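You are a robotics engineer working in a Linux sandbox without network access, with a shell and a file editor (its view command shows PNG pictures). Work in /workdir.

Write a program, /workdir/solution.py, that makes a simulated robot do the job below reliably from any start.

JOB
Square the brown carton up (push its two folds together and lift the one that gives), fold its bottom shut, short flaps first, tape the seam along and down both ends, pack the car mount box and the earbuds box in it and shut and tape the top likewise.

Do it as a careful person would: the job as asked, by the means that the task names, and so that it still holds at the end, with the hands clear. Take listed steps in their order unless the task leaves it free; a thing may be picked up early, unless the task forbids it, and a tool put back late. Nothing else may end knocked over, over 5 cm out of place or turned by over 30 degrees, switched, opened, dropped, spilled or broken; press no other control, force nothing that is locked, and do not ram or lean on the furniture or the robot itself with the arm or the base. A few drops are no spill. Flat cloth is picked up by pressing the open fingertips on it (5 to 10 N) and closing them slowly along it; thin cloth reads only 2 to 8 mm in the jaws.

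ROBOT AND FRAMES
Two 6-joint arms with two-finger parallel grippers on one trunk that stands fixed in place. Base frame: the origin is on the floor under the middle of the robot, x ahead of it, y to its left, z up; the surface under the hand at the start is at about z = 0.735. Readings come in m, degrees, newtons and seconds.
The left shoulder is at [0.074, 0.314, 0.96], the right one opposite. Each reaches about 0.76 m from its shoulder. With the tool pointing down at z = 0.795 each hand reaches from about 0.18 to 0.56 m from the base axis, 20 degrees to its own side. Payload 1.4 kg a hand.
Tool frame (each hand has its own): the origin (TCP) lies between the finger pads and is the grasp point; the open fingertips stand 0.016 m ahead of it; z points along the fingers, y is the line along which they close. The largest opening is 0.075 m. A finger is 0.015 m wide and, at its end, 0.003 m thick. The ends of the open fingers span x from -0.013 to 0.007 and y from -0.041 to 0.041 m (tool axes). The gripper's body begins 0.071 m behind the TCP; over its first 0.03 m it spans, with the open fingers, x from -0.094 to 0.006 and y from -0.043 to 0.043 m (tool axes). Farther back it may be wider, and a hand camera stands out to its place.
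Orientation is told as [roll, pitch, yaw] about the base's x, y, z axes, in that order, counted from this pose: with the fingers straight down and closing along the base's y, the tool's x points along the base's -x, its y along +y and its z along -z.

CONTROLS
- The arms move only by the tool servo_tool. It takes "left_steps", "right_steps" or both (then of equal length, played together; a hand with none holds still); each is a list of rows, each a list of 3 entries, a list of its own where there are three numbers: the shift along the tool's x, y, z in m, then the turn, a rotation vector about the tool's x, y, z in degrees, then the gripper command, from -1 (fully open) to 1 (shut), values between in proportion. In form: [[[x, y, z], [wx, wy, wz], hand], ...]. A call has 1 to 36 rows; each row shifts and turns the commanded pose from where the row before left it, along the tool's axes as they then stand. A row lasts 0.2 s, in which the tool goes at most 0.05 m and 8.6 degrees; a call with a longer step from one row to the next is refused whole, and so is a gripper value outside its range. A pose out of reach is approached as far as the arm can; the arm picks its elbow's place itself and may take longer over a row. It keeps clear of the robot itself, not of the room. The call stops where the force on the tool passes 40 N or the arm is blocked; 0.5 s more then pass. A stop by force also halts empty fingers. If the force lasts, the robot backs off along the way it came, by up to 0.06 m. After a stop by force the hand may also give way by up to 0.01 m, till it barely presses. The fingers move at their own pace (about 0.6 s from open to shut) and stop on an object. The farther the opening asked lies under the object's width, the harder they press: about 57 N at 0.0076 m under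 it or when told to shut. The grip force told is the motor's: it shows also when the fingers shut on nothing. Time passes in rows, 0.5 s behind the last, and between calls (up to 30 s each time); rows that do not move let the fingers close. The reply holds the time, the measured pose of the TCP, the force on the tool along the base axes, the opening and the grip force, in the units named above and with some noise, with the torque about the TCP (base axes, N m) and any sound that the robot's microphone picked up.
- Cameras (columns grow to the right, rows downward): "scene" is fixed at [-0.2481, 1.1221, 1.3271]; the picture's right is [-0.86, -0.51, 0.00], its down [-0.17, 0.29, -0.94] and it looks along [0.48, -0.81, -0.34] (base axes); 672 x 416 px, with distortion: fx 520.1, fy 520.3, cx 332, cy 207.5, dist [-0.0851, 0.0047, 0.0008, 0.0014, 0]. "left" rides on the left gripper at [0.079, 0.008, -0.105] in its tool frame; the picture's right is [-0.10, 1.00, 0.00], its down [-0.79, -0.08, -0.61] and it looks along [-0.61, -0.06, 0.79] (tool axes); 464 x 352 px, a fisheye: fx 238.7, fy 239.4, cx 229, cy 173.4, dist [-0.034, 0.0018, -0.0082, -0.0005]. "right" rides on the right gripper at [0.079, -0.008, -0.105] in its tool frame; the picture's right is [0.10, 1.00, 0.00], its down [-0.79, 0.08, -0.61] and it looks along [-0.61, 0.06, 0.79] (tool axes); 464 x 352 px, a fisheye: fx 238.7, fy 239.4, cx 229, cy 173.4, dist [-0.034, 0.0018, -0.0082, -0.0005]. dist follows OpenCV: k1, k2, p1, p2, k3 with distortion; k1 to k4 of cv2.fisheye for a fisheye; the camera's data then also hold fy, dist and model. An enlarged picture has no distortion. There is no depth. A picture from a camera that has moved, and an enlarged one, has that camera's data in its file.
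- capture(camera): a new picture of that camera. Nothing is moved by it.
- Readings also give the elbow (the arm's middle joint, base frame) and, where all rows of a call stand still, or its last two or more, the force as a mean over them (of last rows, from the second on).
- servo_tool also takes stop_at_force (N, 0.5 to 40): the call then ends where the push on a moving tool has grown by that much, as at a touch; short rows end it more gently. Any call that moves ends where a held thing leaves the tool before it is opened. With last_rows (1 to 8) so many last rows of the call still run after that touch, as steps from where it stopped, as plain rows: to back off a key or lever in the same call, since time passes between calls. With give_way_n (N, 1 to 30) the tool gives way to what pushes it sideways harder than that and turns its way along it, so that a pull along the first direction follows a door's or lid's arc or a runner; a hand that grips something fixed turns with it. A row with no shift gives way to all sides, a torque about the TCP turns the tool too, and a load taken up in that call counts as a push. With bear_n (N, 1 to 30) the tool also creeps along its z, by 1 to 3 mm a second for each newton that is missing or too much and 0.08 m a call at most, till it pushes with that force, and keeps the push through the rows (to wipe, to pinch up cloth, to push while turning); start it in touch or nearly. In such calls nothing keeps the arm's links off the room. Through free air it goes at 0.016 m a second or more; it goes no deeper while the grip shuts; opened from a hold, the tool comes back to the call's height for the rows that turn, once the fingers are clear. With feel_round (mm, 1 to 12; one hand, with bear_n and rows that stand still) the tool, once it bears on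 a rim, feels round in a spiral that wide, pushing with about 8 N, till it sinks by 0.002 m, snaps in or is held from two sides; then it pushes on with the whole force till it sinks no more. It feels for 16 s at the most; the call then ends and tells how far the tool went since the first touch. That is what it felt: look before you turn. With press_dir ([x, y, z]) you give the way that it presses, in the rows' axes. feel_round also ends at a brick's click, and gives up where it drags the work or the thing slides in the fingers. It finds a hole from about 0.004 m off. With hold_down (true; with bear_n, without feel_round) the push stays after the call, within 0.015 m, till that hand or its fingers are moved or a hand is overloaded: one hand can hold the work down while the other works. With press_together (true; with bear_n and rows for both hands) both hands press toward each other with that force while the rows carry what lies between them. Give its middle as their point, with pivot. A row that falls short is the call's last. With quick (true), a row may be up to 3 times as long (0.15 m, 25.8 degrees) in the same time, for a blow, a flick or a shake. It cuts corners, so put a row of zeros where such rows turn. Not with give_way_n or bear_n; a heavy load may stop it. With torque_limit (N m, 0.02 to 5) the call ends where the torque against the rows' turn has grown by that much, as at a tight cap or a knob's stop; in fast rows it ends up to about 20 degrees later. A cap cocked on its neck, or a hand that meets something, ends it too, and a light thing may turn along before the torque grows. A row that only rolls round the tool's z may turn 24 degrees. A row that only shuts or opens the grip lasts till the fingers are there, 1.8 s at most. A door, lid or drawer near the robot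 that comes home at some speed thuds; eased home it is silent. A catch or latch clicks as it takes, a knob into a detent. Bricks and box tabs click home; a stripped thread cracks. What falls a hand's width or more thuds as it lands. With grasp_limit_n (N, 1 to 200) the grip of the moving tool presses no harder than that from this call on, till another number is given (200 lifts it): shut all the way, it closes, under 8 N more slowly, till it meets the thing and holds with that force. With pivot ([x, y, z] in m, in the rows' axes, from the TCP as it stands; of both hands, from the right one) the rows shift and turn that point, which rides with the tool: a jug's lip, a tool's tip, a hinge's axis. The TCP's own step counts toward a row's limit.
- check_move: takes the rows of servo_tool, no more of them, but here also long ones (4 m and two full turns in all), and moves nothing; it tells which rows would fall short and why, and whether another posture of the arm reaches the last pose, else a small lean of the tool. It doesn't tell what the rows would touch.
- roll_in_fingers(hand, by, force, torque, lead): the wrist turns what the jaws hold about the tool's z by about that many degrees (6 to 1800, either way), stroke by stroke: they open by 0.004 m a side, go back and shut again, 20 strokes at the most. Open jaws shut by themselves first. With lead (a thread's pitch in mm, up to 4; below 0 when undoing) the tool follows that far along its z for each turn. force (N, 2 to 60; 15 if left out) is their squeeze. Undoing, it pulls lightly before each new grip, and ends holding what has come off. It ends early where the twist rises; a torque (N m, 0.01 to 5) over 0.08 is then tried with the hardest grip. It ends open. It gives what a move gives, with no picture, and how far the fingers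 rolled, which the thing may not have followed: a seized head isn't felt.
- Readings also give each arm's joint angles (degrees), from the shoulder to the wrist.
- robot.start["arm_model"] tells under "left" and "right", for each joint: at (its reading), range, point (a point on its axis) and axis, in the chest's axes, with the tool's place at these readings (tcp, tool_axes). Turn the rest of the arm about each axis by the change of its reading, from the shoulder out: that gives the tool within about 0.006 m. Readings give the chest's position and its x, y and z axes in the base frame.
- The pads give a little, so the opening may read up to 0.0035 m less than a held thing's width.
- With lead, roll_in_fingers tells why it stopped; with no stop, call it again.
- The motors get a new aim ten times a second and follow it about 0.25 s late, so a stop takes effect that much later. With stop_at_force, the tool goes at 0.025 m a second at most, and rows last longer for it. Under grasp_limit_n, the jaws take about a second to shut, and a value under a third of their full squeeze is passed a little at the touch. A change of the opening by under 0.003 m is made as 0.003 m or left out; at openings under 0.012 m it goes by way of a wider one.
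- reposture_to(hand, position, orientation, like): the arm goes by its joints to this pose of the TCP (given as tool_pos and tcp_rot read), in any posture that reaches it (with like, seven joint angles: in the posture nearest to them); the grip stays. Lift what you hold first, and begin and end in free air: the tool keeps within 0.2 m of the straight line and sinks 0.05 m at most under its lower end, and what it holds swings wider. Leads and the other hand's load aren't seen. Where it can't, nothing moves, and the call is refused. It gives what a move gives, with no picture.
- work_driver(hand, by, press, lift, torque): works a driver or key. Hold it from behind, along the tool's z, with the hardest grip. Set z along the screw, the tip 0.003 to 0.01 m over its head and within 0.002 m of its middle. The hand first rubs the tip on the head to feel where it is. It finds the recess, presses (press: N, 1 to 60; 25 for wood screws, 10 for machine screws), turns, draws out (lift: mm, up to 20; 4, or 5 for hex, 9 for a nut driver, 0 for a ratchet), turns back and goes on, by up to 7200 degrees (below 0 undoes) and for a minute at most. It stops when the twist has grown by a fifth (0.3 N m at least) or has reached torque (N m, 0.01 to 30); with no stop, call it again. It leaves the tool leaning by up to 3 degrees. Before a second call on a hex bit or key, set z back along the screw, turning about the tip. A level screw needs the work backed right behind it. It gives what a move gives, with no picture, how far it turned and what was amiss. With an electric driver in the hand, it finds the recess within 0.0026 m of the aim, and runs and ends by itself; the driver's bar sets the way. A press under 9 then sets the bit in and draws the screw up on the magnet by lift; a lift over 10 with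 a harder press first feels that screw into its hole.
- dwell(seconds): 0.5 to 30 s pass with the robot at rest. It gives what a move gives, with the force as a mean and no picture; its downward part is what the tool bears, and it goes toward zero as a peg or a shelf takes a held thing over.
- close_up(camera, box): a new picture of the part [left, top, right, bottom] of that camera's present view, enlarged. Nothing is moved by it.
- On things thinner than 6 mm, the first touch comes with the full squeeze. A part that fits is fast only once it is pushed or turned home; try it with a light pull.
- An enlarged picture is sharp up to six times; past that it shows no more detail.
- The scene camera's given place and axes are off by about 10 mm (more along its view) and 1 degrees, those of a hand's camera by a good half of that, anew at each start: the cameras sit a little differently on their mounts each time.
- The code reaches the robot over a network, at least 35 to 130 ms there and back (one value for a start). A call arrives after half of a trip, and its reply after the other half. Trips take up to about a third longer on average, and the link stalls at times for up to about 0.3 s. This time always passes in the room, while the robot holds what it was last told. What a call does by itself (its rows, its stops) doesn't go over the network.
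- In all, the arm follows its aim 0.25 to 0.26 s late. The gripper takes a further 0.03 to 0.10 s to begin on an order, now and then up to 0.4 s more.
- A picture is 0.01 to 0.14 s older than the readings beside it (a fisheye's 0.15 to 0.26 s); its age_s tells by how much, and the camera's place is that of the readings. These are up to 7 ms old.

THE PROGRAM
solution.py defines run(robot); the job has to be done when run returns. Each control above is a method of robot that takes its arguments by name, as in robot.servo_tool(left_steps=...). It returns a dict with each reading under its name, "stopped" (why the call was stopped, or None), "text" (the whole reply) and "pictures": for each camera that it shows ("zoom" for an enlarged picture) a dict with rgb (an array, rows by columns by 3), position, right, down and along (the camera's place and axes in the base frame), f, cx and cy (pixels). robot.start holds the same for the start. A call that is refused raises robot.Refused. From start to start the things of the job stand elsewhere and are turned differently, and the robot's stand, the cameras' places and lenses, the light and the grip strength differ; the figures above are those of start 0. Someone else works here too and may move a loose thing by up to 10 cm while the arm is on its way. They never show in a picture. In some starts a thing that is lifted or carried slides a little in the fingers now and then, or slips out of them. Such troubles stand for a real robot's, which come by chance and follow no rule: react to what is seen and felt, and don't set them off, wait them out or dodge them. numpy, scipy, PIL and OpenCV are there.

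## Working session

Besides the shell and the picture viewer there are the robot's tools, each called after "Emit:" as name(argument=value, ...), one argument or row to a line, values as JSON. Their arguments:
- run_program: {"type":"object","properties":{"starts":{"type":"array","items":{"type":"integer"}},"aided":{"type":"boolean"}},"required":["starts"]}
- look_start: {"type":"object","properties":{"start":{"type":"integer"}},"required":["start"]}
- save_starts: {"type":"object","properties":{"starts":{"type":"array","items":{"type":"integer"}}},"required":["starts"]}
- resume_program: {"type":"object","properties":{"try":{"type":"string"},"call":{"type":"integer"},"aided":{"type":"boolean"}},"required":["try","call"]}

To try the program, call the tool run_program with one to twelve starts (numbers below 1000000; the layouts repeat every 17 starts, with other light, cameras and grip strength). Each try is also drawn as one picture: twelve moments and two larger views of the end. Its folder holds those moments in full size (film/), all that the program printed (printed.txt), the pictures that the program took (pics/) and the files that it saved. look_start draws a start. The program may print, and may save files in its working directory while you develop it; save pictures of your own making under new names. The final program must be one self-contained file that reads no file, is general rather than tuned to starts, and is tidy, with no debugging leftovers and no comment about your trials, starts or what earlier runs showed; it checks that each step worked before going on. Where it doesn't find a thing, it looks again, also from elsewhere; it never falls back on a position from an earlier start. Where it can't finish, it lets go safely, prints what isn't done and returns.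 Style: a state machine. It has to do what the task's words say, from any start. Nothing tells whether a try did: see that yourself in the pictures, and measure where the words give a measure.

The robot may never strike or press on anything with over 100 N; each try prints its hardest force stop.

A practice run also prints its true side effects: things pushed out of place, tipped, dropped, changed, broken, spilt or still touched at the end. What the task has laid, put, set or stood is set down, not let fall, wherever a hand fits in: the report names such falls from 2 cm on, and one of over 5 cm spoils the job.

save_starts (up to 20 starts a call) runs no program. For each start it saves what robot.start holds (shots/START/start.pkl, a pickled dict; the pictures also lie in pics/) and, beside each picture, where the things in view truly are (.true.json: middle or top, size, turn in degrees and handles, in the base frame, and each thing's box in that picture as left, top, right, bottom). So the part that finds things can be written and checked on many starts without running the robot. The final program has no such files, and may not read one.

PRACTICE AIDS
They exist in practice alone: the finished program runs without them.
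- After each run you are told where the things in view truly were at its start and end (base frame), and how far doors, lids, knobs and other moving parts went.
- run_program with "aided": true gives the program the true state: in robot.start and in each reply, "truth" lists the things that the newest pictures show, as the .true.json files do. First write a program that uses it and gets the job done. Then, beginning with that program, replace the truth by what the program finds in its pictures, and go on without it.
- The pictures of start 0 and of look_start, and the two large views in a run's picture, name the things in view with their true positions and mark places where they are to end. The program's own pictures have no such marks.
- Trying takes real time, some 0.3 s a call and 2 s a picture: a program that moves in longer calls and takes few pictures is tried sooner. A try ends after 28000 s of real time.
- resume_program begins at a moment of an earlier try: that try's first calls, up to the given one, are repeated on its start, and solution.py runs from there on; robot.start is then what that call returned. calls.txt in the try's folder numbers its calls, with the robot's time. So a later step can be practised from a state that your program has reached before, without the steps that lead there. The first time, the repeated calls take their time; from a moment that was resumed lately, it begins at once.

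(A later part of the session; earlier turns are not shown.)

```bash
cd /workdir && cat p/20_see.py p/30_eyes.py
```

```text
# ---------------------------------------------------------------- models of things

BOARD_TOP = .741
LENGTH, WIDTH, HEIGHT, FLAP, CARD = .22, .15, .101, .076, .0036
BOXES = {'car mount box': ('purple', vec(.105, .055, .048)),
         'earbuds box': ('yellow', vec(.075, .054, .032))}

# A thing is a list of blocks; `axes` holds a block's axes as columns, `half` its half sizes.
Block = namedtuple('Block', 'centre axes half colour')

# Shares of red and of blue in each colour, in light in which the board is grey.
COLOURS = {'card': (.418, .243), 'purple': (.384, .358), 'yellow': (.477, .16), 'red': (.592, .188),
           'tape': (.505, .161), 'white': (.35, .315), 'board': (1 / 3, 1 / 3), 'table': (1 / 3, 1 / 3)}


def board_blocks(x, y, yaw):
    return [Block(vec(x, y, BOARD_TOP - .003), turn(UP * yaw), vec(.23, .49, .003), 'board')]


def carton_blocks(centre, axes, shear=90.0, near=(0, 0, 0, 0), far=(0, 0, 0, 0)):
    """Walls and flaps. The axes run along the long walls, from the far opening to the near one,
    and across; near and far are the flaps' folds at the two openings, a long flap first."""
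    along, mouth, across = axes.T
    side = WIDTH * (along * cos(shear) + across * sin(shear))
    corners = [centre + along * LENGTH * a + side * b for a, b in ((-.5, -.5), (.5, -.5), (.5, .5), (-.5, .5))]
    openings = (mouth, near), (-mouth, far)
    blocks = [Block(centre + end * HEIGHT / 2, axes, vec(LENGTH / 2 + CARD, CARD / 2, WIDTH / 2 + CARD), 'card')
              for end, folds in openings if folds[0] == 90]     # shut flaps look like one lid
    for k in range(4):
        a, b = corners[k], corners[(k + 1) % 4]
        run, half = unit(b - a), norm(b - a) / 2
        out = cross(mouth, run)
        middle = (a + b + out * CARD) / 2
        high, low = (HEIGHT / 2 - .004 * (k % 2 and folds[0] < 90) for _, folds in openings)
        blocks.append(Block(middle + mouth * (high - low) / 2, np.stack([run, mouth, out], 1),
                            vec(half, (high + low) / 2, CARD / 2), 'card'))
        for (end, folds), hinge in zip(openings, (high, low)):
            way = end * cos(folds[k]) - out * sin(folds[k])
            if folds[0] < 90:
                blocks.append(Block(middle + end * hinge + way * FLAP / 2, np.stack([run, way, cross(run, way)], 1),
                                    vec(half - .003, FLAP / 2, CARD / 2), 'card'))
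    return blocks


def flat_blocks(x, y, yaw):
    return carton_blocks(vec(x, y, BOARD_TOP + .0062), turn(UP * yaw), 2.0)


def box_blocks(name, x, y, yaw, foot=BOARD_TOP):
    """A box and the pale band at one end of its top."""
    (colour, size), axes = BOXES[name], turn(UP * yaw)
    return [Block(vec(x, y, foot + size[2] / 2), axes, size / 2, colour),
            Block(vec(x, y, foot + size[2]) + axes[:, 0] * size[0] * .438, axes, size * (.063, .502, .004), 'white')]


def disc_blocks(centre, axes, radius, half, colour):
    size = vec(radius * .99, radius * .265, half)
    return [Block(centre, axes @ turn(UP * angle), size, colour) for angle in range(0, 180, 30)]


def gun_blocks(handle, axes):
    """The axes run from the handle to the nose, toward the roll, and up when the gun lies."""
    roll = handle + axes @ vec(.1205, .024, 0)
    return ([Block(handle, axes, half, 'red') for half in vec((.063, .0115, .011), (.063, .008, .0145))]
            + disc_blocks(roll, axes, .0525, .024, 'tape') + disc_blocks(roll + axes[:, 2] * .024, axes, .037, .001, 'red'))


def stacked(blocks):
    return [np.array(part) for part in list(zip(*blocks))[:3]]


def first_hit(blocks, eye, rays):
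    """For each ray the block that it meets first (-1: none), that block's face and the distance."""
    centres, axes, halves = stacked(blocks)
    start = np.einsum('bi,bij->bj', eye - centres, axes)
    ways = np.einsum('ni,bij->nbj', rays, axes) + 1e-12
    one, two = (-halves - start) / ways, (halves - start) / ways
    entries = np.minimum(one, two)
    entry = entries.max(2)
    entry[(entry > np.maximum(one, two).min(2)) | (entry < 0)] = np.inf
    rows, block = np.arange(len(rays)), entry.argmin(1)
    face, depth = entries[rows, block].argmax(1), entry[rows, block]
    return np.where(np.isfinite(depth), block, -1), axes[block, :, face], depth


def edge_points(blocks, spacing):
    """Points on the blocks' edges: the block, the place in its half sizes and the edge's axis."""
    owners, places, runs = [], [], []
    for index, block in enumerate(blocks):
        for axis in range(3):
            count = int(2 * block.half[axis] / (spacing * (2 if block.colour == 'board' else 1)))
            for signs in itertools.product((-1, 1), repeat=2) if count > 1 else ():
                place = np.tile(np.insert(vec(*signs), axis, 0), (count, 1))
                place[:, axis] = (np.arange(count) + .5) / count * 2 - 1
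                places.append(place)
                owners += [index] * count
                runs += [axis] * count
    return np.array(owners), np.concatenate(places), np.array(runs)


def placed(blocks, owners, places):
    centres, axes, halves = stacked(blocks)
    return centres[owners] + np.einsum('nij,nj->ni', axes[owners], places * halves[owners])


# ---------------------------------------------------------------- pictures

class View:
    """A fisheye picture and its camera: `eye`, `axes` (right, down, along) and the lens's `zoom`."""

    def __init__(self, picture):
        self.lens = picture
        self.eye, self.zoom = np.array(picture['position']), 1.0
        self.axes = frame(picture['along'], x=np.array(picture['right']))
        self.rgb = cv2.GaussianBlur(picture['rgb'].astype(np.float32), (0, 0), .7) + 4
        self.uncover()
        self.balance(np.ones(3))

    def uncover(self):
        rows, columns = np.indices(self.rgb.shape[:2])
        self.hidden = np.uint8(np.hypot(columns - self.lens['cx'], rows - self.lens['cy']) > self.lens['f'])

    def balance(self, grey):
        rgb = self.rgb / (grey / grey.mean()).astype(np.float32)
        total = rgb.sum(2)
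        self.features = np.dstack([rgb[..., 0] / total, rgb[..., 2] / total, np.log(total)])

    def project(self, points, pose=None):
        eye, axes, zoom = pose or (self.eye, self.axes, self.zoom)
        x, y, z = ((np.atleast_2d(points) - eye) @ axes).T
        radius = np.hypot(x, y) + 1e-12
        angle = np.minimum(np.arctan2(radius, z), 1.3)
        scale = zoom * angle * np.polyval([*self.lens['dist'][::-1], 1], angle ** 2) / radius
        return np.stack([self.lens['cx'] + self.lens['f'] * x * scale,
                         self.lens['cy'] + self.lens['fy'] * y * scale], 1)

    def hide(self, points, margin=4):
        """Marks the outline of a part of the robot as not to be trusted."""
        points = points[(points - self.eye) @ self.axes[:, 2] > .01]
        if len(points) > 2:
            hull = cv2.convexHull(self.project(points).round().astype(np.int32))
            cv2.fillConvexPoly(self.hidden, hull, 1)
            cv2.polylines(self.hidden, [hull], True, 1, 2 * margin)

    def sample(self, pixels):
        """The features at these pixels, and whether they can be trusted."""
        x, y = np.float32(pixels[..., 0]), np.float32(pixels[..., 1])
        hidden = cv2.remap(self.hidden, x, y, cv2.INTER_NEAREST, borderValue=1)
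        return cv2.remap(self.features, x, y, cv2.INTER_LINEAR, borderMode=cv2.BORDER_REPLICATE), hidden == 0

    def look_at(self, points):
        """As sample, for an array of rows of points in space."""
        flat = points.reshape(-1, 3)
        pixels = np.where(((flat - self.eye) @ self.axes[:, 2])[:, None] > 0, self.project(flat), -9)
        return self.sample(pixels.reshape(*points.shape[:2], 2))

    def edges(self, blocks, reach, spacing=.008, inner=True):
        """Looks up to `reach` pixels across each visible edge of the blocks for it in the picture."""
        owners, places, runs = edge_points(blocks, spacing)
        points = placed(blocks, owners, places)
        rays = points - self.eye
        depth = np.linalg.norm(rays, axis=1)
        aside = np.cross(rays, stacked(blocks)[1][owners, :, runs])
        aside *= (.8 * depth / self.lens['f'] / (np.linalg.norm(aside, axis=1) + 1e-9))[:, None]
        a, face_a, depth_a = first_hit(blocks, self.eye, rays - aside)
        b, face_b, depth_b = first_hit(blocks, self.eye, rays + aside)
        names = np.array([block.colour for block in blocks] + ['table'])
        tints = np.array([COLOURS[name] for name in names])
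        change = tints[b] - tints[a]
        contrast = np.linalg.norm(change, axis=1)
        rim = (names[a] == 'board') * 1.0 * (b < 0) - (names[b] == 'board') * 1.0 * (a < 0)
        crease = inner & (names[a] == 'card') & (names[b] == 'card') & (abs((face_a * face_b).sum(1)) < .8)
        own = ((a == owners) & (abs(depth_a - 1) < .03)) | ((b == owners) & (abs(depth_b - 1) < .03))
        front = np.minimum(depth_a, depth_b) > .97
        keep = own & front & ((contrast > .03) | (rim != 0) | crease) & (rays @ self.axes[:, 2] > .25 * depth)
        if not keep.any():
            return None
        dark = (names[a] == 'purple') * 1.0 - (names[b] == 'purple')
        weights = np.c_[change * ((1 - .6 * abs(dark)) / (contrast ** 2 + 1e-9))[:, None],
                        rim / .4 + crease / .5 + dark][keep]
        points, runs = points[keep], stacked(blocks)[1][owners, :, runs][keep]
        pixels = self.project(points)
        normals = (self.project(points + runs * 1e-3) - pixels) @ [[0, 1], [-1, 0]]
        normals *= np.sign(((self.project(points + aside[keep]) - pixels) * normals).sum(1))[:, None]
        normals /= np.linalg.norm(normals, axis=1)[:, None] + 1e-12
        steps = np.arange(-reach - 2, reach + 3)
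        features, trusted = self.sample(pixels[:, None] + normals[:, None] * steps[:, None])
        profile = np.einsum('nsk,nk->ns', features, weights)
        rise = profile[:, 3:] + profile[:, 2:-1] - profile[:, 1:-2] - profile[:, :-3]
        rise = np.where(crease[keep, None], abs(rise), rise) / 1.4
        rise *= trusted[:, 3:] & trusted[:, :-3]
        middle = steps[1:-2] + .5
        best = (np.minimum(rise, 1 + rise / 20) * (1 - .4 * (middle / (reach + 1)) ** 2))[:, 1:-1].argmax(1) + 1
        rows = np.arange(len(best))
        low, top, high = rise[rows, best - 1], rise[rows, best], rise[rows, best + 1]
        shift = middle[best] + np.clip((high - low) / (2 * np.maximum(2 * top - low - high, 1e-6)), -1, 1)
        seen = trusted[:, reach + 2]
        return Edges(owners[keep][seen], places[keep][seen], normals[seen],
                     (pixels + normals * shift[:, None])[seen], np.clip(top * 2.5 - .4, 0, 1)[seen], shift[seen])


Edges = namedtuple('Edges', 'owners places normals found strength shift')


def linear(function, x, units):
    """A function's value at x, and its slopes per unit of each number."""
    value = function(x)
    return value, np.array([function(x + step) - value for step in np.diag(units / 100)]).T * 100


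def fit(views, build, poses, guess, spread, reaches, start=None, extra=lambda x: [], **options):
    """The numbers x for which the blocks build(x), seen from poses(x), lie best on the views' edges.
    `spread` tells how far off each number of the guess may be; extra(x) are other misses, in their
    own spreads. Also gives the last edges found."""
    guess, spread = np.array(guess, float), np.array(spread, float)
    x = np.array(guess if start is None else start)
    for reach in reaches:
        blocks, found = build(x), []
        for view, pose in zip(views, poses(x)):
            view.eye, view.axes, view.zoom = pose
            found.append(view.edges(blocks, reach, **options))

        def misses(x):
            blocks = build(x)
            return np.concatenate([[]] + [
                ((view.project(placed(blocks, e.owners, e.places), pose) - e.found) * e.normals).sum(1)
                for view, pose, e in zip(views, poses(x), found) if e])

        def doubts(x):
            return np.r_[(x - guess) / spread, extra(x)]

        strength = np.concatenate([[]] + [e.strength for e in found if e])
        (miss, slopes), (doubt, leanings) = linear(misses, x, spread), linear(doubts, x, spread)
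        step = np.zeros(len(x))
        for scale in np.geomspace(max(reach / 1.5, .8), max(reach / 8, .6), 6):
            weight = strength / (1 + ((miss + slopes @ step) / scale) ** 2) ** 2 / max(reach, 3) ** 2
            step = -np.linalg.solve(slopes.T * weight @ slopes + leanings.T @ leanings,
                                    slopes.T * weight @ miss + leanings.T @ doubt)
        x += step * spread
    return x, found


def likeness(features, colours):
    """How near the features are to these colours; the strong red may be paled by a glint."""
    tint, wanted = features[..., :2] - 1 / 3, np.array(colours) - 1 / 3
    full = np.linalg.norm(wanted, axis=-1) + 1e-9
    share = np.clip((tint * wanted).sum(-1) / full ** 2, np.where(full > .27, .4, 1), 1)
    return np.exp(-((tint - share[..., None] * wanted) ** 2).sum(-1) / np.clip(.7 * full, .03, .045) ** 2)


def moved(points, places):
    """The points for each of the places (x, y, yaw) of the thing that they belong to."""
    x, y, z = points.T
    c, s = cos(places[:, 2:]), sin(places[:, 2:])
    return np.stack([places[:, :1] + c * x - s * y, places[:, 1:2] + s * x + c * y, z + 0 * c], -1)


def grid(middle, spans, steps):
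    axes = [m + np.arange(-span, span + step / 2, step) for m, span, step in zip(middle, spans, steps)]
    return np.stack(np.meshgrid(*axes), -1).reshape(-1, len(axes))


def coloured(views, blocks, places):
    """How well the pictures show the blocks' colours with the thing at each of these places."""
    owners, spots, _ = edge_points(blocks, max(block.half.max() for block in blocks) / 3)
    points, tints = placed(blocks, owners, spots * .85), np.array([COLOURS[block.colour] for block in blocks])
    bare = (tints[first_hit(blocks, UP * 9, points - UP * 9)[0]] == tints[owners]).all(1)
    chosen = np.nonzero(bare)[0][np.linspace(0, bare.sum() - 1, 70).astype(int)]
    points, colours, scores = points[chosen], tints[owners[chosen]], []
    for some in np.array_split(places, len(places) // 5000 + 1):
        seen = [view.look_at(moved(points, some)) for view in views]
        scores.append(sum(((likeness(features, colours) - .3) * trusted).mean(1) for features, trusted in seen))
    return np.concatenate(scores) / len(views) / .7


def visible(views, points, blocks):
    """The features of the points, as often as a view shows them past the blocks."""
    seen = []
    for view in views:
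        (features,), (trusted,) = view.look_at(points[None])
        seen.append(features[trusted & (first_hit(blocks, view.eye, points - view.eye)[2] > .99)])
    return np.concatenate(seen)


def support(found, slack=2.5):
    """The share of the edges in view that the pictures show where they should be, and the weight
    of that evidence."""
    shown = np.concatenate([[]] + [(e.strength > .3) & (abs(e.shift) < slack) for e in found if e])
    return shown.sum() / (len(shown) + 8), (shown - .4).sum()


# ---------------------------------------------------------------- the hand cameras

FINGER = vec((-.008, 0, .016), (.006, 0, .016), (-.008, .003, .016), (.006, .003, .016), (-.014, 0, .011),
             (-.088, 0, -.057), (.006, 0, -.07), (.006, .031, -.058), (-.088, .029, -.057), (-.04, .017, -.012))
TIP_MARKS = vec((.0037, -.0398, .015), (.0037, .0398, .015))   # the open tips as the camera sees them
PALM = vec(*itertools.product((-.096, -.05, .008), (-.07, 0, .07), (-.058, -.1)))
BALL = vec(*(unit(v) for v in itertools.product((-1, 0, 1), repeat=3) if any(v)))


class Eyes:
    """Takes pictures with the hand cameras and learns from them how the arms truly stand."""

    def __init__(self, body):
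        self.body = body
        self.told, self.mount, self.grey = {}, {}, {}
        for arm in body.arms:
            view, (p, R) = View(body.robot.start['pictures'][arm.name]), arm.read_pose
            self.told[arm] = self.mount[arm] = R.T @ (view.eye - p), R.T @ view.axes, 1.0
            self.grey[arm] = np.ones(3)

    def take(self, arm):
        view = View(self.body.note(self.body.robot.capture(camera=arm.name))['pictures'][arm.name])
        place, axes, _ = self.told[arm]
        tool = view.axes @ axes.T
        view.arm, view.joints = arm, {other: other.read_joints for other in self.body.arms}
        view.joints[arm] = arm.told_joints(view.eye - tool @ place, tool)
        view.openings = {other: other.opening for other in self.body.arms}
        return self.place(view)

    def place(self, view):
        """Gives a view the camera's true pose and colours, and hides the robot in it."""
        view.eye, view.axes, view.zoom = self.camera(
            view, view.arm.offset, view.arm.shift, self.mount[view.arm])
        view.balance(self.grey[view.arm])
        view.uncover()
        view.hidden[262:] = 1
        for arm, q in view.joints.items():
            p, R, joints, _ = arm.chain(q + arm.offset)
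            for side in (-1, 1):
                view.hide(p + ((FINGER + Y * view.openings[arm] / 2) * vec(1, side, 1)) @ R.T)
            view.hide(p + PALM @ R.T)
            if arm is not view.arm:
                view.hide(p + np.r_[BALL * .03 + vec(.087, 0, -.116), BALL * .04 + vec(-.044, 0, -.12)] @ R.T)
                for a, b in zip(joints, [*joints[1:], p + R @ vec(-.044, 0, -.1)]):
                    view.hide(np.r_[a + BALL * .055, b + BALL * .055])
        return view

    @staticmethod
    def camera(view, offset, shift, mount):
        p, R = view.arm.fk(view.joints[view.arm] + offset)
        return p - view.arm.shift + shift + R @ mount[0], R @ mount[1], mount[2]

    def learn_grey(self, views):
        """The colour that the board has in each camera."""
        points = grid((.45, -.2, BOARD_TOP), (.13, .36, 0), (.02, .02, 1))[None]
        for arm in self.body.arms:
            self.grey[arm] = np.ones(3)
            seen = [self.place(view).look_at(points) for view in views if view.arm is arm]
            red, blue = np.concatenate([features[trusted][:, :2] for features, trusted in seen]).T
            plain = red - blue < np.percentile(red - blue, 20) + .04
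            red, blue = np.median(red[plain]), np.median(blue[plain])
            self.grey[arm] = vec(red, 1 - red - blue, blue)

    def find_tips(self, views):
        """The pixels of the two open fingertips, which stay dark while the rest changes."""
        light, tips = np.median([view.rgb.sum(2) for view in views], 0), []
        for x, y in views[0].project(TIP_MARKS, self.told[views[0].arm]).round().astype(int):
            patch = cv2.resize(light[y - 32:y + 32, x - 32:x + 32], None, fx=4, fy=4)
            parts = ndimage.label(patch < (np.percentile(patch, 3) + np.median(patch)) / 2)[0]
            rows, columns = np.nonzero(parts == np.bincount(parts[-1], parts[-1] > 0).argmax())
            top = rows < rows.min() + 24
            tips.append(vec(columns[top].mean(), rows[top].mean()) / 4 - .375 + (x - 32, y - 32))
        return np.array(tips)

    def calibrate(self, views):
        """Fits the arms' errors and the places of carton and board to views of those two.
        Gives the two places and the share of their edges that the poorest views show."""
        own = {arm: [view for view in views if view.arm is arm] for arm in self.body.arms}
        tips = {arm: self.find_tips(own[arm]) for arm in own}
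        self.learn_grey(views)
        views = [self.place(view) for view in views]
        places = grid((.44, -.15, -50), (.2, .26, 85), (.02, .02, 10))
        flat = places[coloured(views, flat_blocks(0, 0, 0), places).argmax()]

        def errors(x):
            return {arm: (e[:6], e[6:9], (eye + axes @ e[9:12], axes @ turn(e[12:15]), .992 + e[15]))
                    for (arm, (eye, axes, _)), e in zip(self.told.items(), x[:32].reshape(2, 16))}

        def tip_misses(x):
            return np.ravel([own[arm][0].project(TIP_MARKS, mount) - tips[arm]
                             for arm, (_, _, mount) in errors(x).items()]) / .6

        def poses(x):
            known = errors(x)
            return [self.camera(view, *known[view.arm]) for view in views]

        def build(x):
            return flat_blocks(*x[32:35]) + (board_blocks(*x[35:]) if len(x) > 35 else [])

        def adopt(x):
            for arm, (offset, shift, mount) in errors(x).items():
                arm.calibrate(offset, shift)
                self.mount[arm] = mount
            for view in views:
                self.place(view)

        spread = np.r_[[.5, .5, .5, 3, 3, 3, .012, .012, .012, .004, .004, .008, .6, .6, .6, .007] * 2,
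                       .1, .1, 20]
        guess = np.r_[np.zeros(32), flat]
        x = fit(views, build, poses, guess, spread, (34, 26, 20, 14, 10, 6, 4),
                extra=tip_misses, inner=False)[0]
        adopt(x)
        board = self.find_board(views)
        x, found = fit(views, build, poses, np.r_[guess, board], np.r_[spread, .1, .1, 20], (10, 7, 5, 3, 3),
                       start=np.r_[x, board], extra=tip_misses, inner=False)
        adopt(x)
        quality = np.percentile([support([e])[0] for e in found], 20)
        return self.oriented(views, x[32:35]), x[35:], quality

    @staticmethod
    def find_board(views):
        """The board is darker than the table all round its rim."""
        along = np.linspace(-.9, .9, 12)
        rim = np.concatenate([np.roll(np.c_[along, 0 * along + side], k, 1) for side in (-1, 1) for k in (0, 1)])
        places, score = grid((.46, -.2, 0), (.15, .22, 2), (.008, .008, 2)), 0
        for view in views:
            (inner, seen), (outer, seen_too) = (
                view.look_at(moved(np.c_[rim * (vec(.23, .49) + out), 0 * rim[:, 0] + BOARD_TOP], places))
                for out in (-.009, .009))
            plain = likeness(inner, COLOURS['board']) * likeness(outer, COLOURS['table']) * seen * seen_too
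            score += (np.clip(outer[..., 2] - inner[..., 2], -.1, .25) * plain).sum(1)
        return places[score.argmax()]

    @staticmethod
    def oriented(views, flat):
        """The flat carton's place with the yaw that puts its short upper wall where the slots say."""
        lines = grid((-.035, 0, BOARD_TOP + .011), (.012, .115, 0), (.002, .01, 1))
        lines = lines[abs(lines[:, 1]) > .06]
        places, dark = np.array([flat, flat + vec(0, 0, 180)]), 0
        for view in views:
            features, trusted = view.look_at(moved(lines, places))
            light, seen = features[..., 2].reshape(2, -1, 13), trusted.reshape(2, -1, 13).all(2)
            dark += ((np.median(light, 2) - light.min(2)) * seen).sum(1)
        x, y, yaw = places[dark.argmax()]
        return vec(x, y, wrap(yaw + 90) - 90)

    @staticmethod
    def locate(views, build, guess, spread, spans):
        """Finds the thing build(x, y, yaw, ...) up to `spans` from the guess.
        Gives its numbers and the share of its edges that the views show."""
        guess, poses = np.array(guess, float), [(view.eye, view.axes, view.zoom) for view in views]
        places = grid(guess[:3], spans, (.01, .01, 10))
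        score = coloured(views, build(0, 0, 0, *guess[3:]), places)
        results = [(0, 0, guess)]
        for _ in range(12):
            best = places[score.argmax()]
            near = max(1, .3 / min(norm(view.eye - block.centre) for view in views for block in build(*best, *guess[3:])))
            x, found = fit(views, lambda x: build(*x), lambda x: poses, np.r_[best, guess[3:]],
                           [.02, .02, 12, *spread], np.int32(vec(13, 9, 6, 4, 4) * near))
            if coloured(views, build(0, 0, 0, *x[3:]), x[None, :3])[0] > 0:
                results.append((*support(found, 2.5 * near), x))
                if results[-1][0] > .88:
                    break
            score[(abs(places - best) < (.025, .025, 25)).all(1)] = -9
        quality, _, x = max(results, key=lambda result: result[1])
        return x, quality
```

```bash
cd /workdir && cat p/dev.py src/r.py mk.sh brief.sh tr.sh show.sh split.sh; df -h /workdir | tail -1; nproc
```

```text
# ---------------------------------------------------------------- DEV ONLY
import pickle, base64, time as _time
np.set_printoptions(precision=3, suppress=True, linewidth=220)
TRUTH = {}
def to_rpy(R): return Rotation.from_matrix(R @ TOOL_DOWN).as_euler('xyz', degrees=True)
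_note = Body.note
def _dev_note(self, reply):
    _note(self, reply); self.last = reply
    if 'truth' in reply:
        self.fresh = {t['name'].replace('brown carton ', ''): t for t in reply['truth'] or []}; TRUTH.update(self.fresh)
    if reply.get('heard'): print('HEARD', self.time, reply['heard'])
    if reply.get('stopped'): print('STOPPED', self.time, reply['stopped'])
    odd = [l for l in reply['text'].split('\n') if l and not l.startswith(('left_', 'right_', 'time_s', 'chest', 'heard', 'left joints allow', 'right joints allow', 'truth', 'stops so far', 'stopped'))]
    if odd and 'pictures' not in reply or odd and not reply['pictures']: print('TEXT', self.time, odd)
    return reply
Body.note = _dev_note
_joints = Arm.joints
_warned = set()
def _dev_joints(self, goal):
    q, m = self.ik(goal.p - goal.R @ goal.at, goal.R)
    key = (self.name, *np.round(goal.p / .04))
    if m < 2 and key not in _warned: _warned.add(key); print('!! reach', self.name, goal.p, to_rpy(goal.R).round(), q.round(), round(m, 1))
    return _joints(self, goal)
Arm.joints = _dev_joints
def _plain(v):
    if isinstance(v, Arm): return ('@arm', v.name)
    if isinstance(v, (Carton, Held)): return ('@' + type(v).__name__, [_plain(x) for x in v])
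    if isinstance(v, dict): return ('@dict', [(_plain(k), _plain(x)) for k, x in v.items()])
    if type(v) in (list, tuple): return type(v)(_plain(x) for x in v)
    return v
def _rich(v, job):
    if type(v) is tuple and len(v) == 2 and isinstance(v[0], str) and v[0][:1] == '@':
        if v[0] == '@arm': return getattr(job, v[1])
        if v[0] == '@dict': return {_rich(k, job): _rich(x, job) for k, x in v[1]}
        return globals()[v[0][1:]](*[_rich(x, job) for x in v[1]])
    if type(v) in (list, tuple): return type(v)(_rich(x, job) for x in v)
    return v
def _parts(job): return dict(job=job, eyes=job.eyes, left=job.left, right=job.right)
def dump_job(job):
    skip = ('body', 'eyes', 'left', 'right', 'arms', 'views')
    return {n: _plain({k: v for k, v in o.__dict__.items() if k not in skip and not callable(v)}) for n, o in _parts(job).items()}
def load_job(job, D):
    for n, o in _parts(job).items(): o.__dict__.update(_rich(D[n], job))
def cap(b, c='scene'): return b.note(b.robot.capture(camera=c))['pictures'][c]
def pin_project(cam, P):
    P = np.atleast_2d(P) - cam['position']
    x, y, z = P @ cam['right'], P @ cam['down'], P @ cam['along']
    d = cam.get('dist'); fy = cam.get('fy', cam['f'])
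    if d is None: a, b = x/z, y/z
    elif cam['model'] == 'fisheye':
        r = np.hypot(x, y) + 1e-12; t = np.arctan2(r, z); t2 = t*t
        k = t*(1+t2*(d[0]+t2*(d[1]+t2*(d[2]+t2*d[3]))))/r; a, b = x*k, y*k
    else:
        x, y = x/z, y/z; r2 = x*x+y*y; k = 1+r2*(d[0]+r2*(d[1]+r2*d[4]))
        a = x*k+2*d[2]*x*y+d[3]*(r2+2*x*x); b = y*k+d[2]*(r2+2*y*y)+2*d[3]*x*y
    return np.stack([cam['cx']+cam['f']*a, cam['cy']+fy*b], -1)
def zoom_at(b, cam, P, half=60):
    c = cap(b, cam); u, v = pin_project(c, P)[0]; H, W = c['rgb'].shape[:2]
    u = np.clip(u, half, W-half); v = np.clip(v, half, H-half)
    return b.note(b.robot.close_up(camera=cam, box=[int(x) for x in (u-half, v-half, u+half, v+half)]))
def true_carton(b):
    """centre, axes (x left->right, y toward top, z front->back), wall angle, flaps"""
    if type(b.robot).__name__ == 'Mock':
        p, R = b.robot.body('carton'); a = b.robot.d.joint('right wall').qpos[0]
        return p + R @ vec(0.075*np.cos(a), 0, 0.075*np.sin(a)), R, np.degrees(a), {}
    if 'brown carton' not in b.fresh or sum('wall' in k or 'flap' in k for k in b.fresh) < 3: cap(b)
    T = b.fresh
    if 'brown carton' not in T: return None
    a = next((T[k]['now'] if k != 'back wall' else 180-T[k]['now'] for k in ('right wall','left wall','back wall') if k in T), 90)
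    d = 0.0765*vec(cos(a), 0, sin(a))
    mid = {'front': -d, 'back': d, 'left': vec(-.112,0,0), 'right': vec(.112,0,0)}
    M, P = [mid['front']], [T['brown carton']['centre']]
    for w, c in mid.items():
        if w+' wall' in T: M.append(c); P.append(T[w+' wall']['centre'])
        for e, sg in (('top', 1), ('bottom', -1)):
            if f'{w} {e} flap' in T: M.append(c + vec(0, sg*(.051 if w in ('front','back') else .047), 0)); P.append(T[f'{w} {e} flap']['pivot'])
    M, P = np.array(M), np.array(P)
    R = Rotation.align_vectors(P-P.mean(0), M-M.mean(0))[0].as_matrix()
    ab = lambda n: ''.join(w[0] for w in n.split()[:2]) if not n.startswith('back') else 'k'+n.split()[1][0]
    return P.mean(0) - R @ M.mean(0), R, a, {ab(n): round(t['now']) for n, t in sorted(T.items()) if 'flap' in n and abs(t['now']) > .9}
def st(b, tag=''):
    c, R, a, f = true_carton(b)
    print(tag, 't=%.0f' % b.time, 'c', c, 'x', R[:,0].round(2), 'top', R[:,1].round(2), 'wall %.0f' % a, f)
    return c, R, a
def show(b, tag, *arms):
    for a in arms or b.arms:
        p, R = a.pose(); p1, R1 = a.fk(a.q)
        print(tag, 't=%.1f' % b.time, a.name[0], 'tip', p, 'rpy', to_rpy(R).round(), 'err', ((p - p1 - R1 @ TIP)*1000).round(), 'F', a.force, 'o', a.opening, 'q', a.read_joints.round())


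# ---- dev runner
import builtins as _b
def print(*a, **k):
    with open('log.txt', 'a') as f: _b.print(*a, **k, file=f)
CALLS = [0]
_note2 = Body.note
def _count(self, reply):
    CALLS[0] += 1
    return _note2(self, reply)
Body.note = _count
AIDED = [False]
SHOTS = []
_take = Eyes.take
def _dev_take(self, arm):
    v = _take(self, arm)
    SHOTS.append(dict(call=CALLS[0], lens={k: x for k, x in v.lens.items() if k != 'rgb'}, png=cv2.imencode('.png', v.lens['rgb'])[1], arm=arm.name,
                      joints={a.name: q for a, q in v.joints.items()}, openings={a.name: o for a, o in v.openings.items()}, truth=self.body.last.get('truth')))
    v.call = CALLS[0]
    return v
Eyes.take = _dev_take
def fmt(c): return '(%.3f %.3f yaw %.0f sh %.0f %s %s)' % (*c[:4], 'UP' if c.standing else 'ly', c.near)
def truth_line(b):
    if not AIDED[0]: return ''
    try: c, R, a, f = true_carton(b)
    except Exception: return 'no truth'
    return 'TRUE %s yaw %.0f top %s wall %.0f %s' % (c, atan2(R[1, 0], R[0, 0]), R[:, 1].round(2), a, f)
_match = Job.match
def _dev_match(self, stances, spans):
    t = _time.process_time(); q, c = _match(self, stances, spans)
    print('  see #%d q=%.2f' % (self.views[-1].call, q), fmt(c), '%.1fs' % (_time.process_time() - t), truth_line(self.body))
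    return q, c
Job.match = _dev_match
_spot = Job.spot
def _dev_spot(self, name, views, guess, spans):
    p = _spot(self, name, views, guess, spans); T = TRUTH.get(name) or next((t for k, t in TRUTH.items() if 'gun' in k and name == GUN), None)
    print('  spot #%d' % views[-1].call, name, p, T and (T.get('handles') and T['handles'][0] or T['centre'], T.get('yaw')))
    return p
Job.spot = _dev_spot
def run(robot):
    s0 = robot.start; AIDED[0] = 'truth' in s0
    found = [s for s in STATES if abs(s['time'] - s0['time_s']) < 1.5 and np.allclose(s['left'], s0['left_tool_pos'], atol=.004)] if s0['time_s'] > 0 else []
    if found:
        S = found[-1]; job = Job.__new__(Job); job.body = Body(robot); job.eyes = Eyes.__new__(Eyes); job.eyes.body = job.body
        job.left, job.right = job.arms = job.body.arms; load_job(job, S['job']); job.body.note(s0); state = S['state']; CALLS[0] = S['call']; TRUTH.update(S.get('truth', {}))
        for k, v in globals().get('DEFAULTS', {}).items(): job.__dict__.setdefault(k, v)
    else:
        assert s0['time_s'] == 0
        job, state = Job(robot), 'survey'; job.body.note(s0); CALLS[0] = 0
    b, saved, counts = job.body, [], {}
    def entered(name):
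        saved.append(dict(time=b.time, left=b.last['left_tool_pos'] if 'left_tool_pos' in b.last else b.left.read_pose[0], call=CALLS[0], state=name, job=dump_job(job), truth=dict(TRUTH)))
        pickle.dump(saved, open('states.pkl', 'wb')); pickle.dump(SHOTS, open('shots.pkl', 'wb'))
        print('== %s t=%.0f call %d' % (name, b.time, CALLS[0]))
    class Enough(BaseException): pass
    def wrapped(name):
        f = getattr(job, name)
        def g():
            entered(name); counts[name] = counts.get(name, 0) + 1
            if (name, counts[name]) == STOP or name == STOP: raise Enough
            try: return f()
            except Trouble as t:
                print('TROUBLE t=%.0f call %d' % (b.time, CALLS[0]), t)
                if HALT: raise Enough
                raise
        return g
    if 'experiment' in globals(): 
        try: experiment(job)
        finally: entered(state)
        return
    for name in STATE_NAMES: setattr(job, name, wrapped(name))
    try: job.run(state); entered('end')
    except Enough: pass
    finally: pickle.dump(SHOTS, open('shots.pkl', 'wb'))
STATE_NAMES = [n for n in 'survey make_room place_flat square ease_creases tip_up fold_short_flaps fold_long_flaps turn_gun tape spin turn_over pack return_gun'.split() + globals().get('MORE_STATES', []) if hasattr(Job, n)]
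import sys as _sys
_play = Body.play
def _dev_play(self, plans, **o):
    f = _sys._getframe(1)
    while f.f_code.co_name in ('move', 'fly', 'grip', 'settle', 'insist', 'play', '_dev_move'): f = f.f_back
    try: return _play(self, plans, **o)
    finally:
        with open('trace.txt', 'a') as out:
            for a, plan in plans.items():
                at = getattr(a, 'dev_at', TIP); p, R = a.pose(at); p1, R1 = a.fk(plan[-1][0])
                _b.print('#%d t=%.0f %s:%d %s n=%d' % (CALLS[0], self.time, f.f_code.co_name, f.f_lineno, a.name[0], len(plan)), 'p', p, 'rpy', to_rpy(R).round(), 'err', ((p - p1 - R1 @ at) * 1000).round(),
                         'rot', rotvec(R @ R1.T).round(), 'F', a.force.round(), 'o %.3f' % a.opening, 'L%d/%d' % (norm(a.command[0] - a.read_pose[0]) * 1000, norm(rotvec(a.command[1] @ a.read_pose[1].T))), file=out)
Body.play = _dev_play
_move = Body.move
def _dev_move(self, routes, *a, **k):
    for arm, r in routes.items(): arm.dev_at = (r if isinstance(r, Goal) else r[-1]).at
    return _move(self, routes, *a, **k)
Body.move = _dev_move
_load_job = load_job
def load_job(job, D):
    _load_job(job, D)
    if job.board is not None: job.right.wall = job.board[1] - .6
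#!/bin/bash
# [HALT=0] [X=src/eN.py] mk.sh STOP [run prefix:call ...]   (STOP: state name, "name,2" or none)
cd /workdir; cat p/[0-9]*.py p/dev.py > solution.py
python3 - "$@" >> solution.py <<'P'
import sys,glob,pickle,base64,os,zlib
st=sys.argv[1]; print('STOP =',repr((st.split(',')[0],int(st.split(',')[1])) if ',' in st else st)); print('HALT =',os.environ.get('HALT','1'))
L=[]
for a in sys.argv[2:]:
    r,c=a.split(':'); S=[s for f in glob.glob(f'/workdir/runs/{r}*/states.pkl') for s in pickle.load(open(f,'rb')) if s['call']==int(c)]
    assert S,a; L+=S[-1:]; print(a,S[-1]['state'],S[-1]['time'],file=sys.stderr)
print('import zlib; STATES = pickle.loads(zlib.decompress(base64.b64decode(%r)))'%base64.b64encode(zlib.compress(pickle.dumps(L))))
P
cat $X src/r.py >> solution.py; python3 -m py_compile solution.py
#!/bin/bash
# brief.sh RUN : states and troubles of each start
for d in runs/$1_start*; do echo "## ${d#runs/}: $(grep -E '^== |^TROUBLE|^Not done|^STOPPED' $d/log.txt | sed -E 's/^== ([a-z_]*) t=[0-9]* call ([0-9]*)/\1:\2/; s/^TROUBLE t=[0-9]* call ([0-9]*) (.*)/[!\1 \2]/; s/fold_short_flaps/fs/; s/fold_long_flaps/fl/; s/ease_creases/ease/; s/place_flat/pf/;s/survey:0//;s/make_room:[0-9]*//; s/^Not done.*/GAVE UP/' | cut -c1-70 | tr '\n' ' ')"; done
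#!/bin/bash
# tr.sh RUN FROM TO : trace lines and log lines between calls
awk -v a=$2 -v b=$3 '{n=substr($1,2)+0} n>=a&&n<=b' runs/$1/trace.txt | sed 's/ rpy \[[^]]*\]//; s/\.\]/]/g; s/\. / /g; s/  */ /g; s/ t=[0-9]*//; s/\[ /[/g; s/ \]/]/g; s/0\././g' | cut -c1-130
awk -v a=$2 -v b=$3 '/see #/{n=substr($2,2)+0; if(n>=a&&n<=b)print}' runs/$1/log.txt | sed 's/ top \[[^]]*\]//; s/(0, 0, 0, 0)//; s/[0-9.]*s TRUE/T/' | cut -c1-140
#!/bin/bash
# show.sh RUNDIR [regex of trace states]
grep -v "  spot\|HEARD.*rip" runs/$1/log.txt | cut -c1-230
[ -n "$2" ] && grep -E " ($2):" runs/$1/trace.txt | sed 's/ rpy \[[^]]*\]//; s/\.\]/]/g; s/\. / /g; s/  */ /g' | cut -c1-150
true
#!/bin/bash
python3 -c "import sys; print(open('/workdir/src/split.py').read() % sys.argv[1])" "$1" > /workdir/src/split_now.py
/dev/vda        252G  3.1G   79G   4% /
2
```

```bash
cd /workdir && ./brief.sh 082; ./tr.sh 082_start16 238 259; echo; ./tr.sh 082_start7 350 371
```

```text
## 082_start0:   pf:34 square:37 ease:50 tip_up:61 fs:72 fl:81 turn_gun:102 tape:120 spin:170 tape:194 turn_over:247 tip_up:256 pack:267 pack:290 [!317 the left hand does not reach [0.56 0.26 0.85]] fs:323 fl:332 tape:351 spin:403 tape:427 return_gun:477 end:495 
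## 082_start1:   pf:50 square:61 ease:73 tip_up:84 fs:95 [!113 the carton is not seen as it should stand] GAVE UP end:169 
## 082_start10:   pf:50 square:82 STOPPED 140.9 stopped in row 1 (right hand): the force on the tool pas [!94 stopped in row 1 (right hand): the force on the tool passed its l pf:108 square:111 ease:122 [!148 the carton is not seen as it should stand] ease:156 [!168 the carton is not seen as it should stand] pf:176 square:179 ease:188 [!214 the carton is not seen as it should stand] pf:222 square:225 ease:234 [!261 the carton is not seen as it should stand] GAVE UP end:266 
## 082_start12:   pf:50 square:79 ease:93 tip_up:104 [!115 the carton did not come to stand] tip_up:123 [!134 the carton did not come to stand] tip_up:142 [!153 the carton did not come to stand] tip_up:161 [!172 the carton did not come to stand] GAVE UP end:177 
## 082_start13:   pf:50 square:70 STOPPED 123.4 stopped in row 15 (right hand): the arm was blocked; the [!84 stopped in row 15 (right hand): the arm was blocked; the commande GAVE UP end:140 
## 082_start14:   pf:50 square:73 ease:85 tip_up:96 fs:107 fl:116 turn_gun:136 tape:154 spin:204 tape:244 turn_over:294 tip_up:303 pack:314 pack:337 fs:366 fl:375 tape:398 spin:455 tape:514 [!535 the roller has left its way] tape:551 return_gun:612 end:630 
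## 082_start16:   STOPPED 112.2 stopped in row 3 (left hand): the held thing left the to [!71 stopped in row 3 (left hand): the held thing left the tool; the c  [!88 the earbuds box was missed]  pf:132 square:151 ease:169 tip_up:180 fs:191 fl:200 turn_gun:220 tape:238 [!259 the roller has left its way] tape:275 [!296 the roller has left its way] tape:312 [!333 the roller has left its way] tape:349 [!370 the roller has left its way] return_gun:383 GAVE UP end:401 
## 082_start2:   pf:61 square:64 ease:77 tip_up:88 fs:99 [!108 the short flaps do not go down] fs:119 [!119 the right hand does not reach [ 0.49 -0.1   1.03]] fs:130 [!130 the right hand does not reach [ 0.49 -0.1   1.03]] fs:141 [!141 the right hand does not reach [ 0.49 -0.1   1.03]] GAVE UP end:146 
## 082_start4:   [!44 the earbuds box was missed]  pf:69 square:102 ease:111 [!123 the carton is not seen as it should stand] pf:131 square:134 ease:147 tip_up:158 fs:169 fl:178 turn_gun:198 tape:216 spin:266 tape:306 turn_over:356 tip_up:365 pack:376 pack:399 fs:422 fl:431 tape:451 spin:501 tape:525 [!546 the roller has left its way] tape:562 return_gun:612 end:630 
## 082_start5:   pf:50 square:61 ease:78 tip_up:89 fs:100 fl:109 turn_gun:129 tape:147 spin:197 tape:238 turn_over:292 tip_up:301 pack:312 pack:335 fs:358 fl:367 tape:387 spin:439 tape:463 return_gun:514 end:532 
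## 082_start7:   pf:34 square:45 ease:57 tip_up:68 fs:79 fl:88 turn_gun:108 tape:126 spin:176 tape:200 turn_over:254 tip_up:263 pack:274 pack:297 fs:320 fl:329 tape:350 [!371 the roller has left its way] tape:387 [!408 the roller has left its way] tape:424 [!445 the roller has left its way] tape:461 spin:511 tape:535 [!556 the roller has left its way] tape:572 [!593 the roller has left its way] tape:609 [!630 the roller has left its way] tape:646 [!667 the roller has left its way] return_gun:680 GAVE UP end:698 
## 082_start8:   pf:50 square:73 ease:86 tip_up:97 fs:108 [!120 the short flaps do not go down] GAVE UP end:176 
#238 rest:1076 r n=8 p [.327 -.302 .979] err [-0 -2 2] rot [-0 -0 0] F [1 -1 -1] o .075 L7/1
#239 tape:1373 l n=5 p [.424 .039 1.014] err [-2 1 0] rot [-0 0 0] F [-3 1 1] o .070 L7/0
#240 tape:1374 l n=10 p [.422 .018 .919] err [-4 4 -3] rot [1 1 1] F [2 1 17] o .045 L78/14
#241 look:904 r n=9 p [.315 -.231 1.136] err [-1 -3 3] rot [-0 -0 -0] F [-4 -3 -4] o .075 L3/1
#243 rest:1076 r n=9 p [.326 -.302 .979] err [-1 -2 2] rot [-0 -0 -0] F [4 0 2] o .075 L3/1
#244 pick:1002 r n=17 p [.379 -.454 .869] err [-2 -0 -1] rot [-0 1 0] F [-0 1 3] o .075 L2/0
#246 pick:1002 r n=2 p [.389 -.434 .819] err [-2 1 -1] rot [-0 1 0] F [-1 0 3] o .075 L3/0
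#248 pick:1011 r n=2 p [.398 -.421 .791] err [-2 2 -2] rot [-0 0 -0] F [-0 1 1] o .075 L2/0
#249 pick:1012 r n=1 p [.397 -.42 .789] err [-3 3 -4] rot [0 1 0] F [-2 1 1] o .075 L2/0
#250 pick:1013 r n=3 p [.406 -.414 .769] err [-0 -0 -1] rot [-0 0 0] F [0 0 1] o .075 L2/0
#251 pick:1014 r n=6 p [.406 -.414 .768] err [0 -0 -2] rot [0 0 -0] F [-0 -0 2] o .022 L2/0
#252 tape:1381 r n=4 p [.392 -.438 .874] err [3 0 4] rot [0 -0 -0] F [0 0 -7] o .022 L30/5
#253 run_strip:1418 r n=16 p [.442 -.273 .93] err [2 -3 -0] rot [-0 0 -1] F [4 -2 -3] o .022 L27/4
#254 roll:1411 r n=4 p [.433 -.193 .877] err [3 -0 3] rot [1 0 -1] F [2 -2 -3] o .022 L27/5
#255 roll:1411 r n=3 p [.43 -.169 .872] err [2 -1 2] rot [0 -0 -0] F [4 -3 -3] o .022 L29/5
#256 roll:1411 r n=2 p [.429 -.16 .872] err [1 -4 2] rot [0 0 -1] F [2 -9 -3] o .022 L41/9
#257 roll:1411 r n=2 p [.43 -.159 .886] err [2 -4 -2] rot [-0 1 -1] F [-1 -6 -7] o .022 L48/9
#258 roll:1411 r n=2 p [.43 -.159 .907] err [2 -4 -1] rot [-0 1 -1] F [0 -5 -6] o .022 L49/9
#259 roll:1411 r n=2 p [.413 -.133 .939] err [-14 22 16] rot [4 1 3] F [0 0 -6] o .022 L33/5
  see #242 q=0.75 (0.427 -0.029 yaw -89 sh 93 UP (90, 97, 90, 97)) T [ 0.424 -0.033  0.867] yaw -90 wall 87 {'kb': 91, 'kt': 1, 'fb': 91, 'f

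#351 tape:1373 l n=6 p [.423 .088 .944] err [1 -2 3] rot [-0 -0 0] F [-6 0 -2] o .070 L3/0
#352 tape:1374 l n=10 p [.413 .068 .843] err [-5 2 -6] rot [2 1 0] F [2 -0 18] o .044 L65/11
#353 look:904 r n=1 p [.281 -.201 1.099] err [-2 3 1] rot [-0 -0 -0] F [-0 -0 -1] o .074 L8/0
#355 rest:1076 r n=9 p [.334 -.3 .974] err [-2 1 3] rot [0 -0 0] F [1 0 2] o .074 L6/1
#356 pick:1002 r n=17 p [.379 -.451 .868] err [-1 3 -2] rot [0 0 0] F [1 -2 1] o .074 L4/1
#358 pick:1002 r n=2 p [.392 -.433 .818] err [1 2 -1] rot [0 0 0] F [1 -1 2] o .074 L4/1
#360 pick:1011 r n=2 p [.399 -.42 .791] err [-1 3 -2] rot [0 0 0] F [-1 0 1] o .074 L3/0
#361 pick:1012 r n=1 p [.399 -.421 .791] err [-0 2 -2] rot [0 0 -0] F [-1 0 1] o .074 L1/0
#362 pick:1013 r n=3 p [.405 -.413 .769] err [-1 1 -1] rot [0 0 -0] F [0 -0 1] o .074 L3/0
#363 pick:1014 r n=6 p [.406 -.413 .768] err [1 1 -2] rot [0 -0 -1] F [-2 -0 1] o .022 L3/1
#364 tape:1381 r n=4 p [.388 -.436 .874] err [-0 2 4] rot [0 -0 -0] F [-2 1 -6] o .022 L29/5
#365 run_strip:1418 r n=15 p [.439 -.27 .931] err [-1 0 1] rot [-0 -0 -0] F [2 -2 -4] o .022 L25/4
#366 roll:1411 r n=7 p [.391 -.142 .807] err [5 -1 4] rot [0 -1 -1] F [-3 1 -4] o .022 L31/6
#367 roll:1411 r n=3 p [.391 -.116 .8] err [4 0 4] rot [0 -1 -1] F [0 -1 -5] o .022 L31/6
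#368 roll:1411 r n=2 p [.392 -.105 .798] err [4 -2 2] rot [0 -0 -1] F [-3 -8 -4] o .022 L48/11
#369 roll:1411 r n=2 p [.389 -.105 .815] err [1 -2 0] rot [-0 0 -1] F [1 -5 -9] o .022 L57/12
#370 roll:1411 r n=2 p [.39 -.105 .833] err [0 -2 -1] rot [-0 0 -1] F [1 -4 -8] o .022 L59/12
#371 roll:1411 r n=2 p [.383 -.081 .869] err [-8 23 20] rot [4 -1 2] F [1 0 -6] o .022 L45/8
  see #350 q=0.80 (0.410 0.017 yaw -99 sh 89 UP (53, 97, 53, 97)) T [0.419 0.017 0.793] yaw 80 wall 88 {'kb': 90, 'kt': 53, 'fb': 90, 'ft': 
  see #354 q=0.77 (0.413 0.020 yaw -100 sh 88 UP (90, 97, 90, 97)) T [0.419 0.017 0.793] yaw 80 wall 88 {'kb': 90, 'kt': 91, 'fb': 90, 'ft':
```

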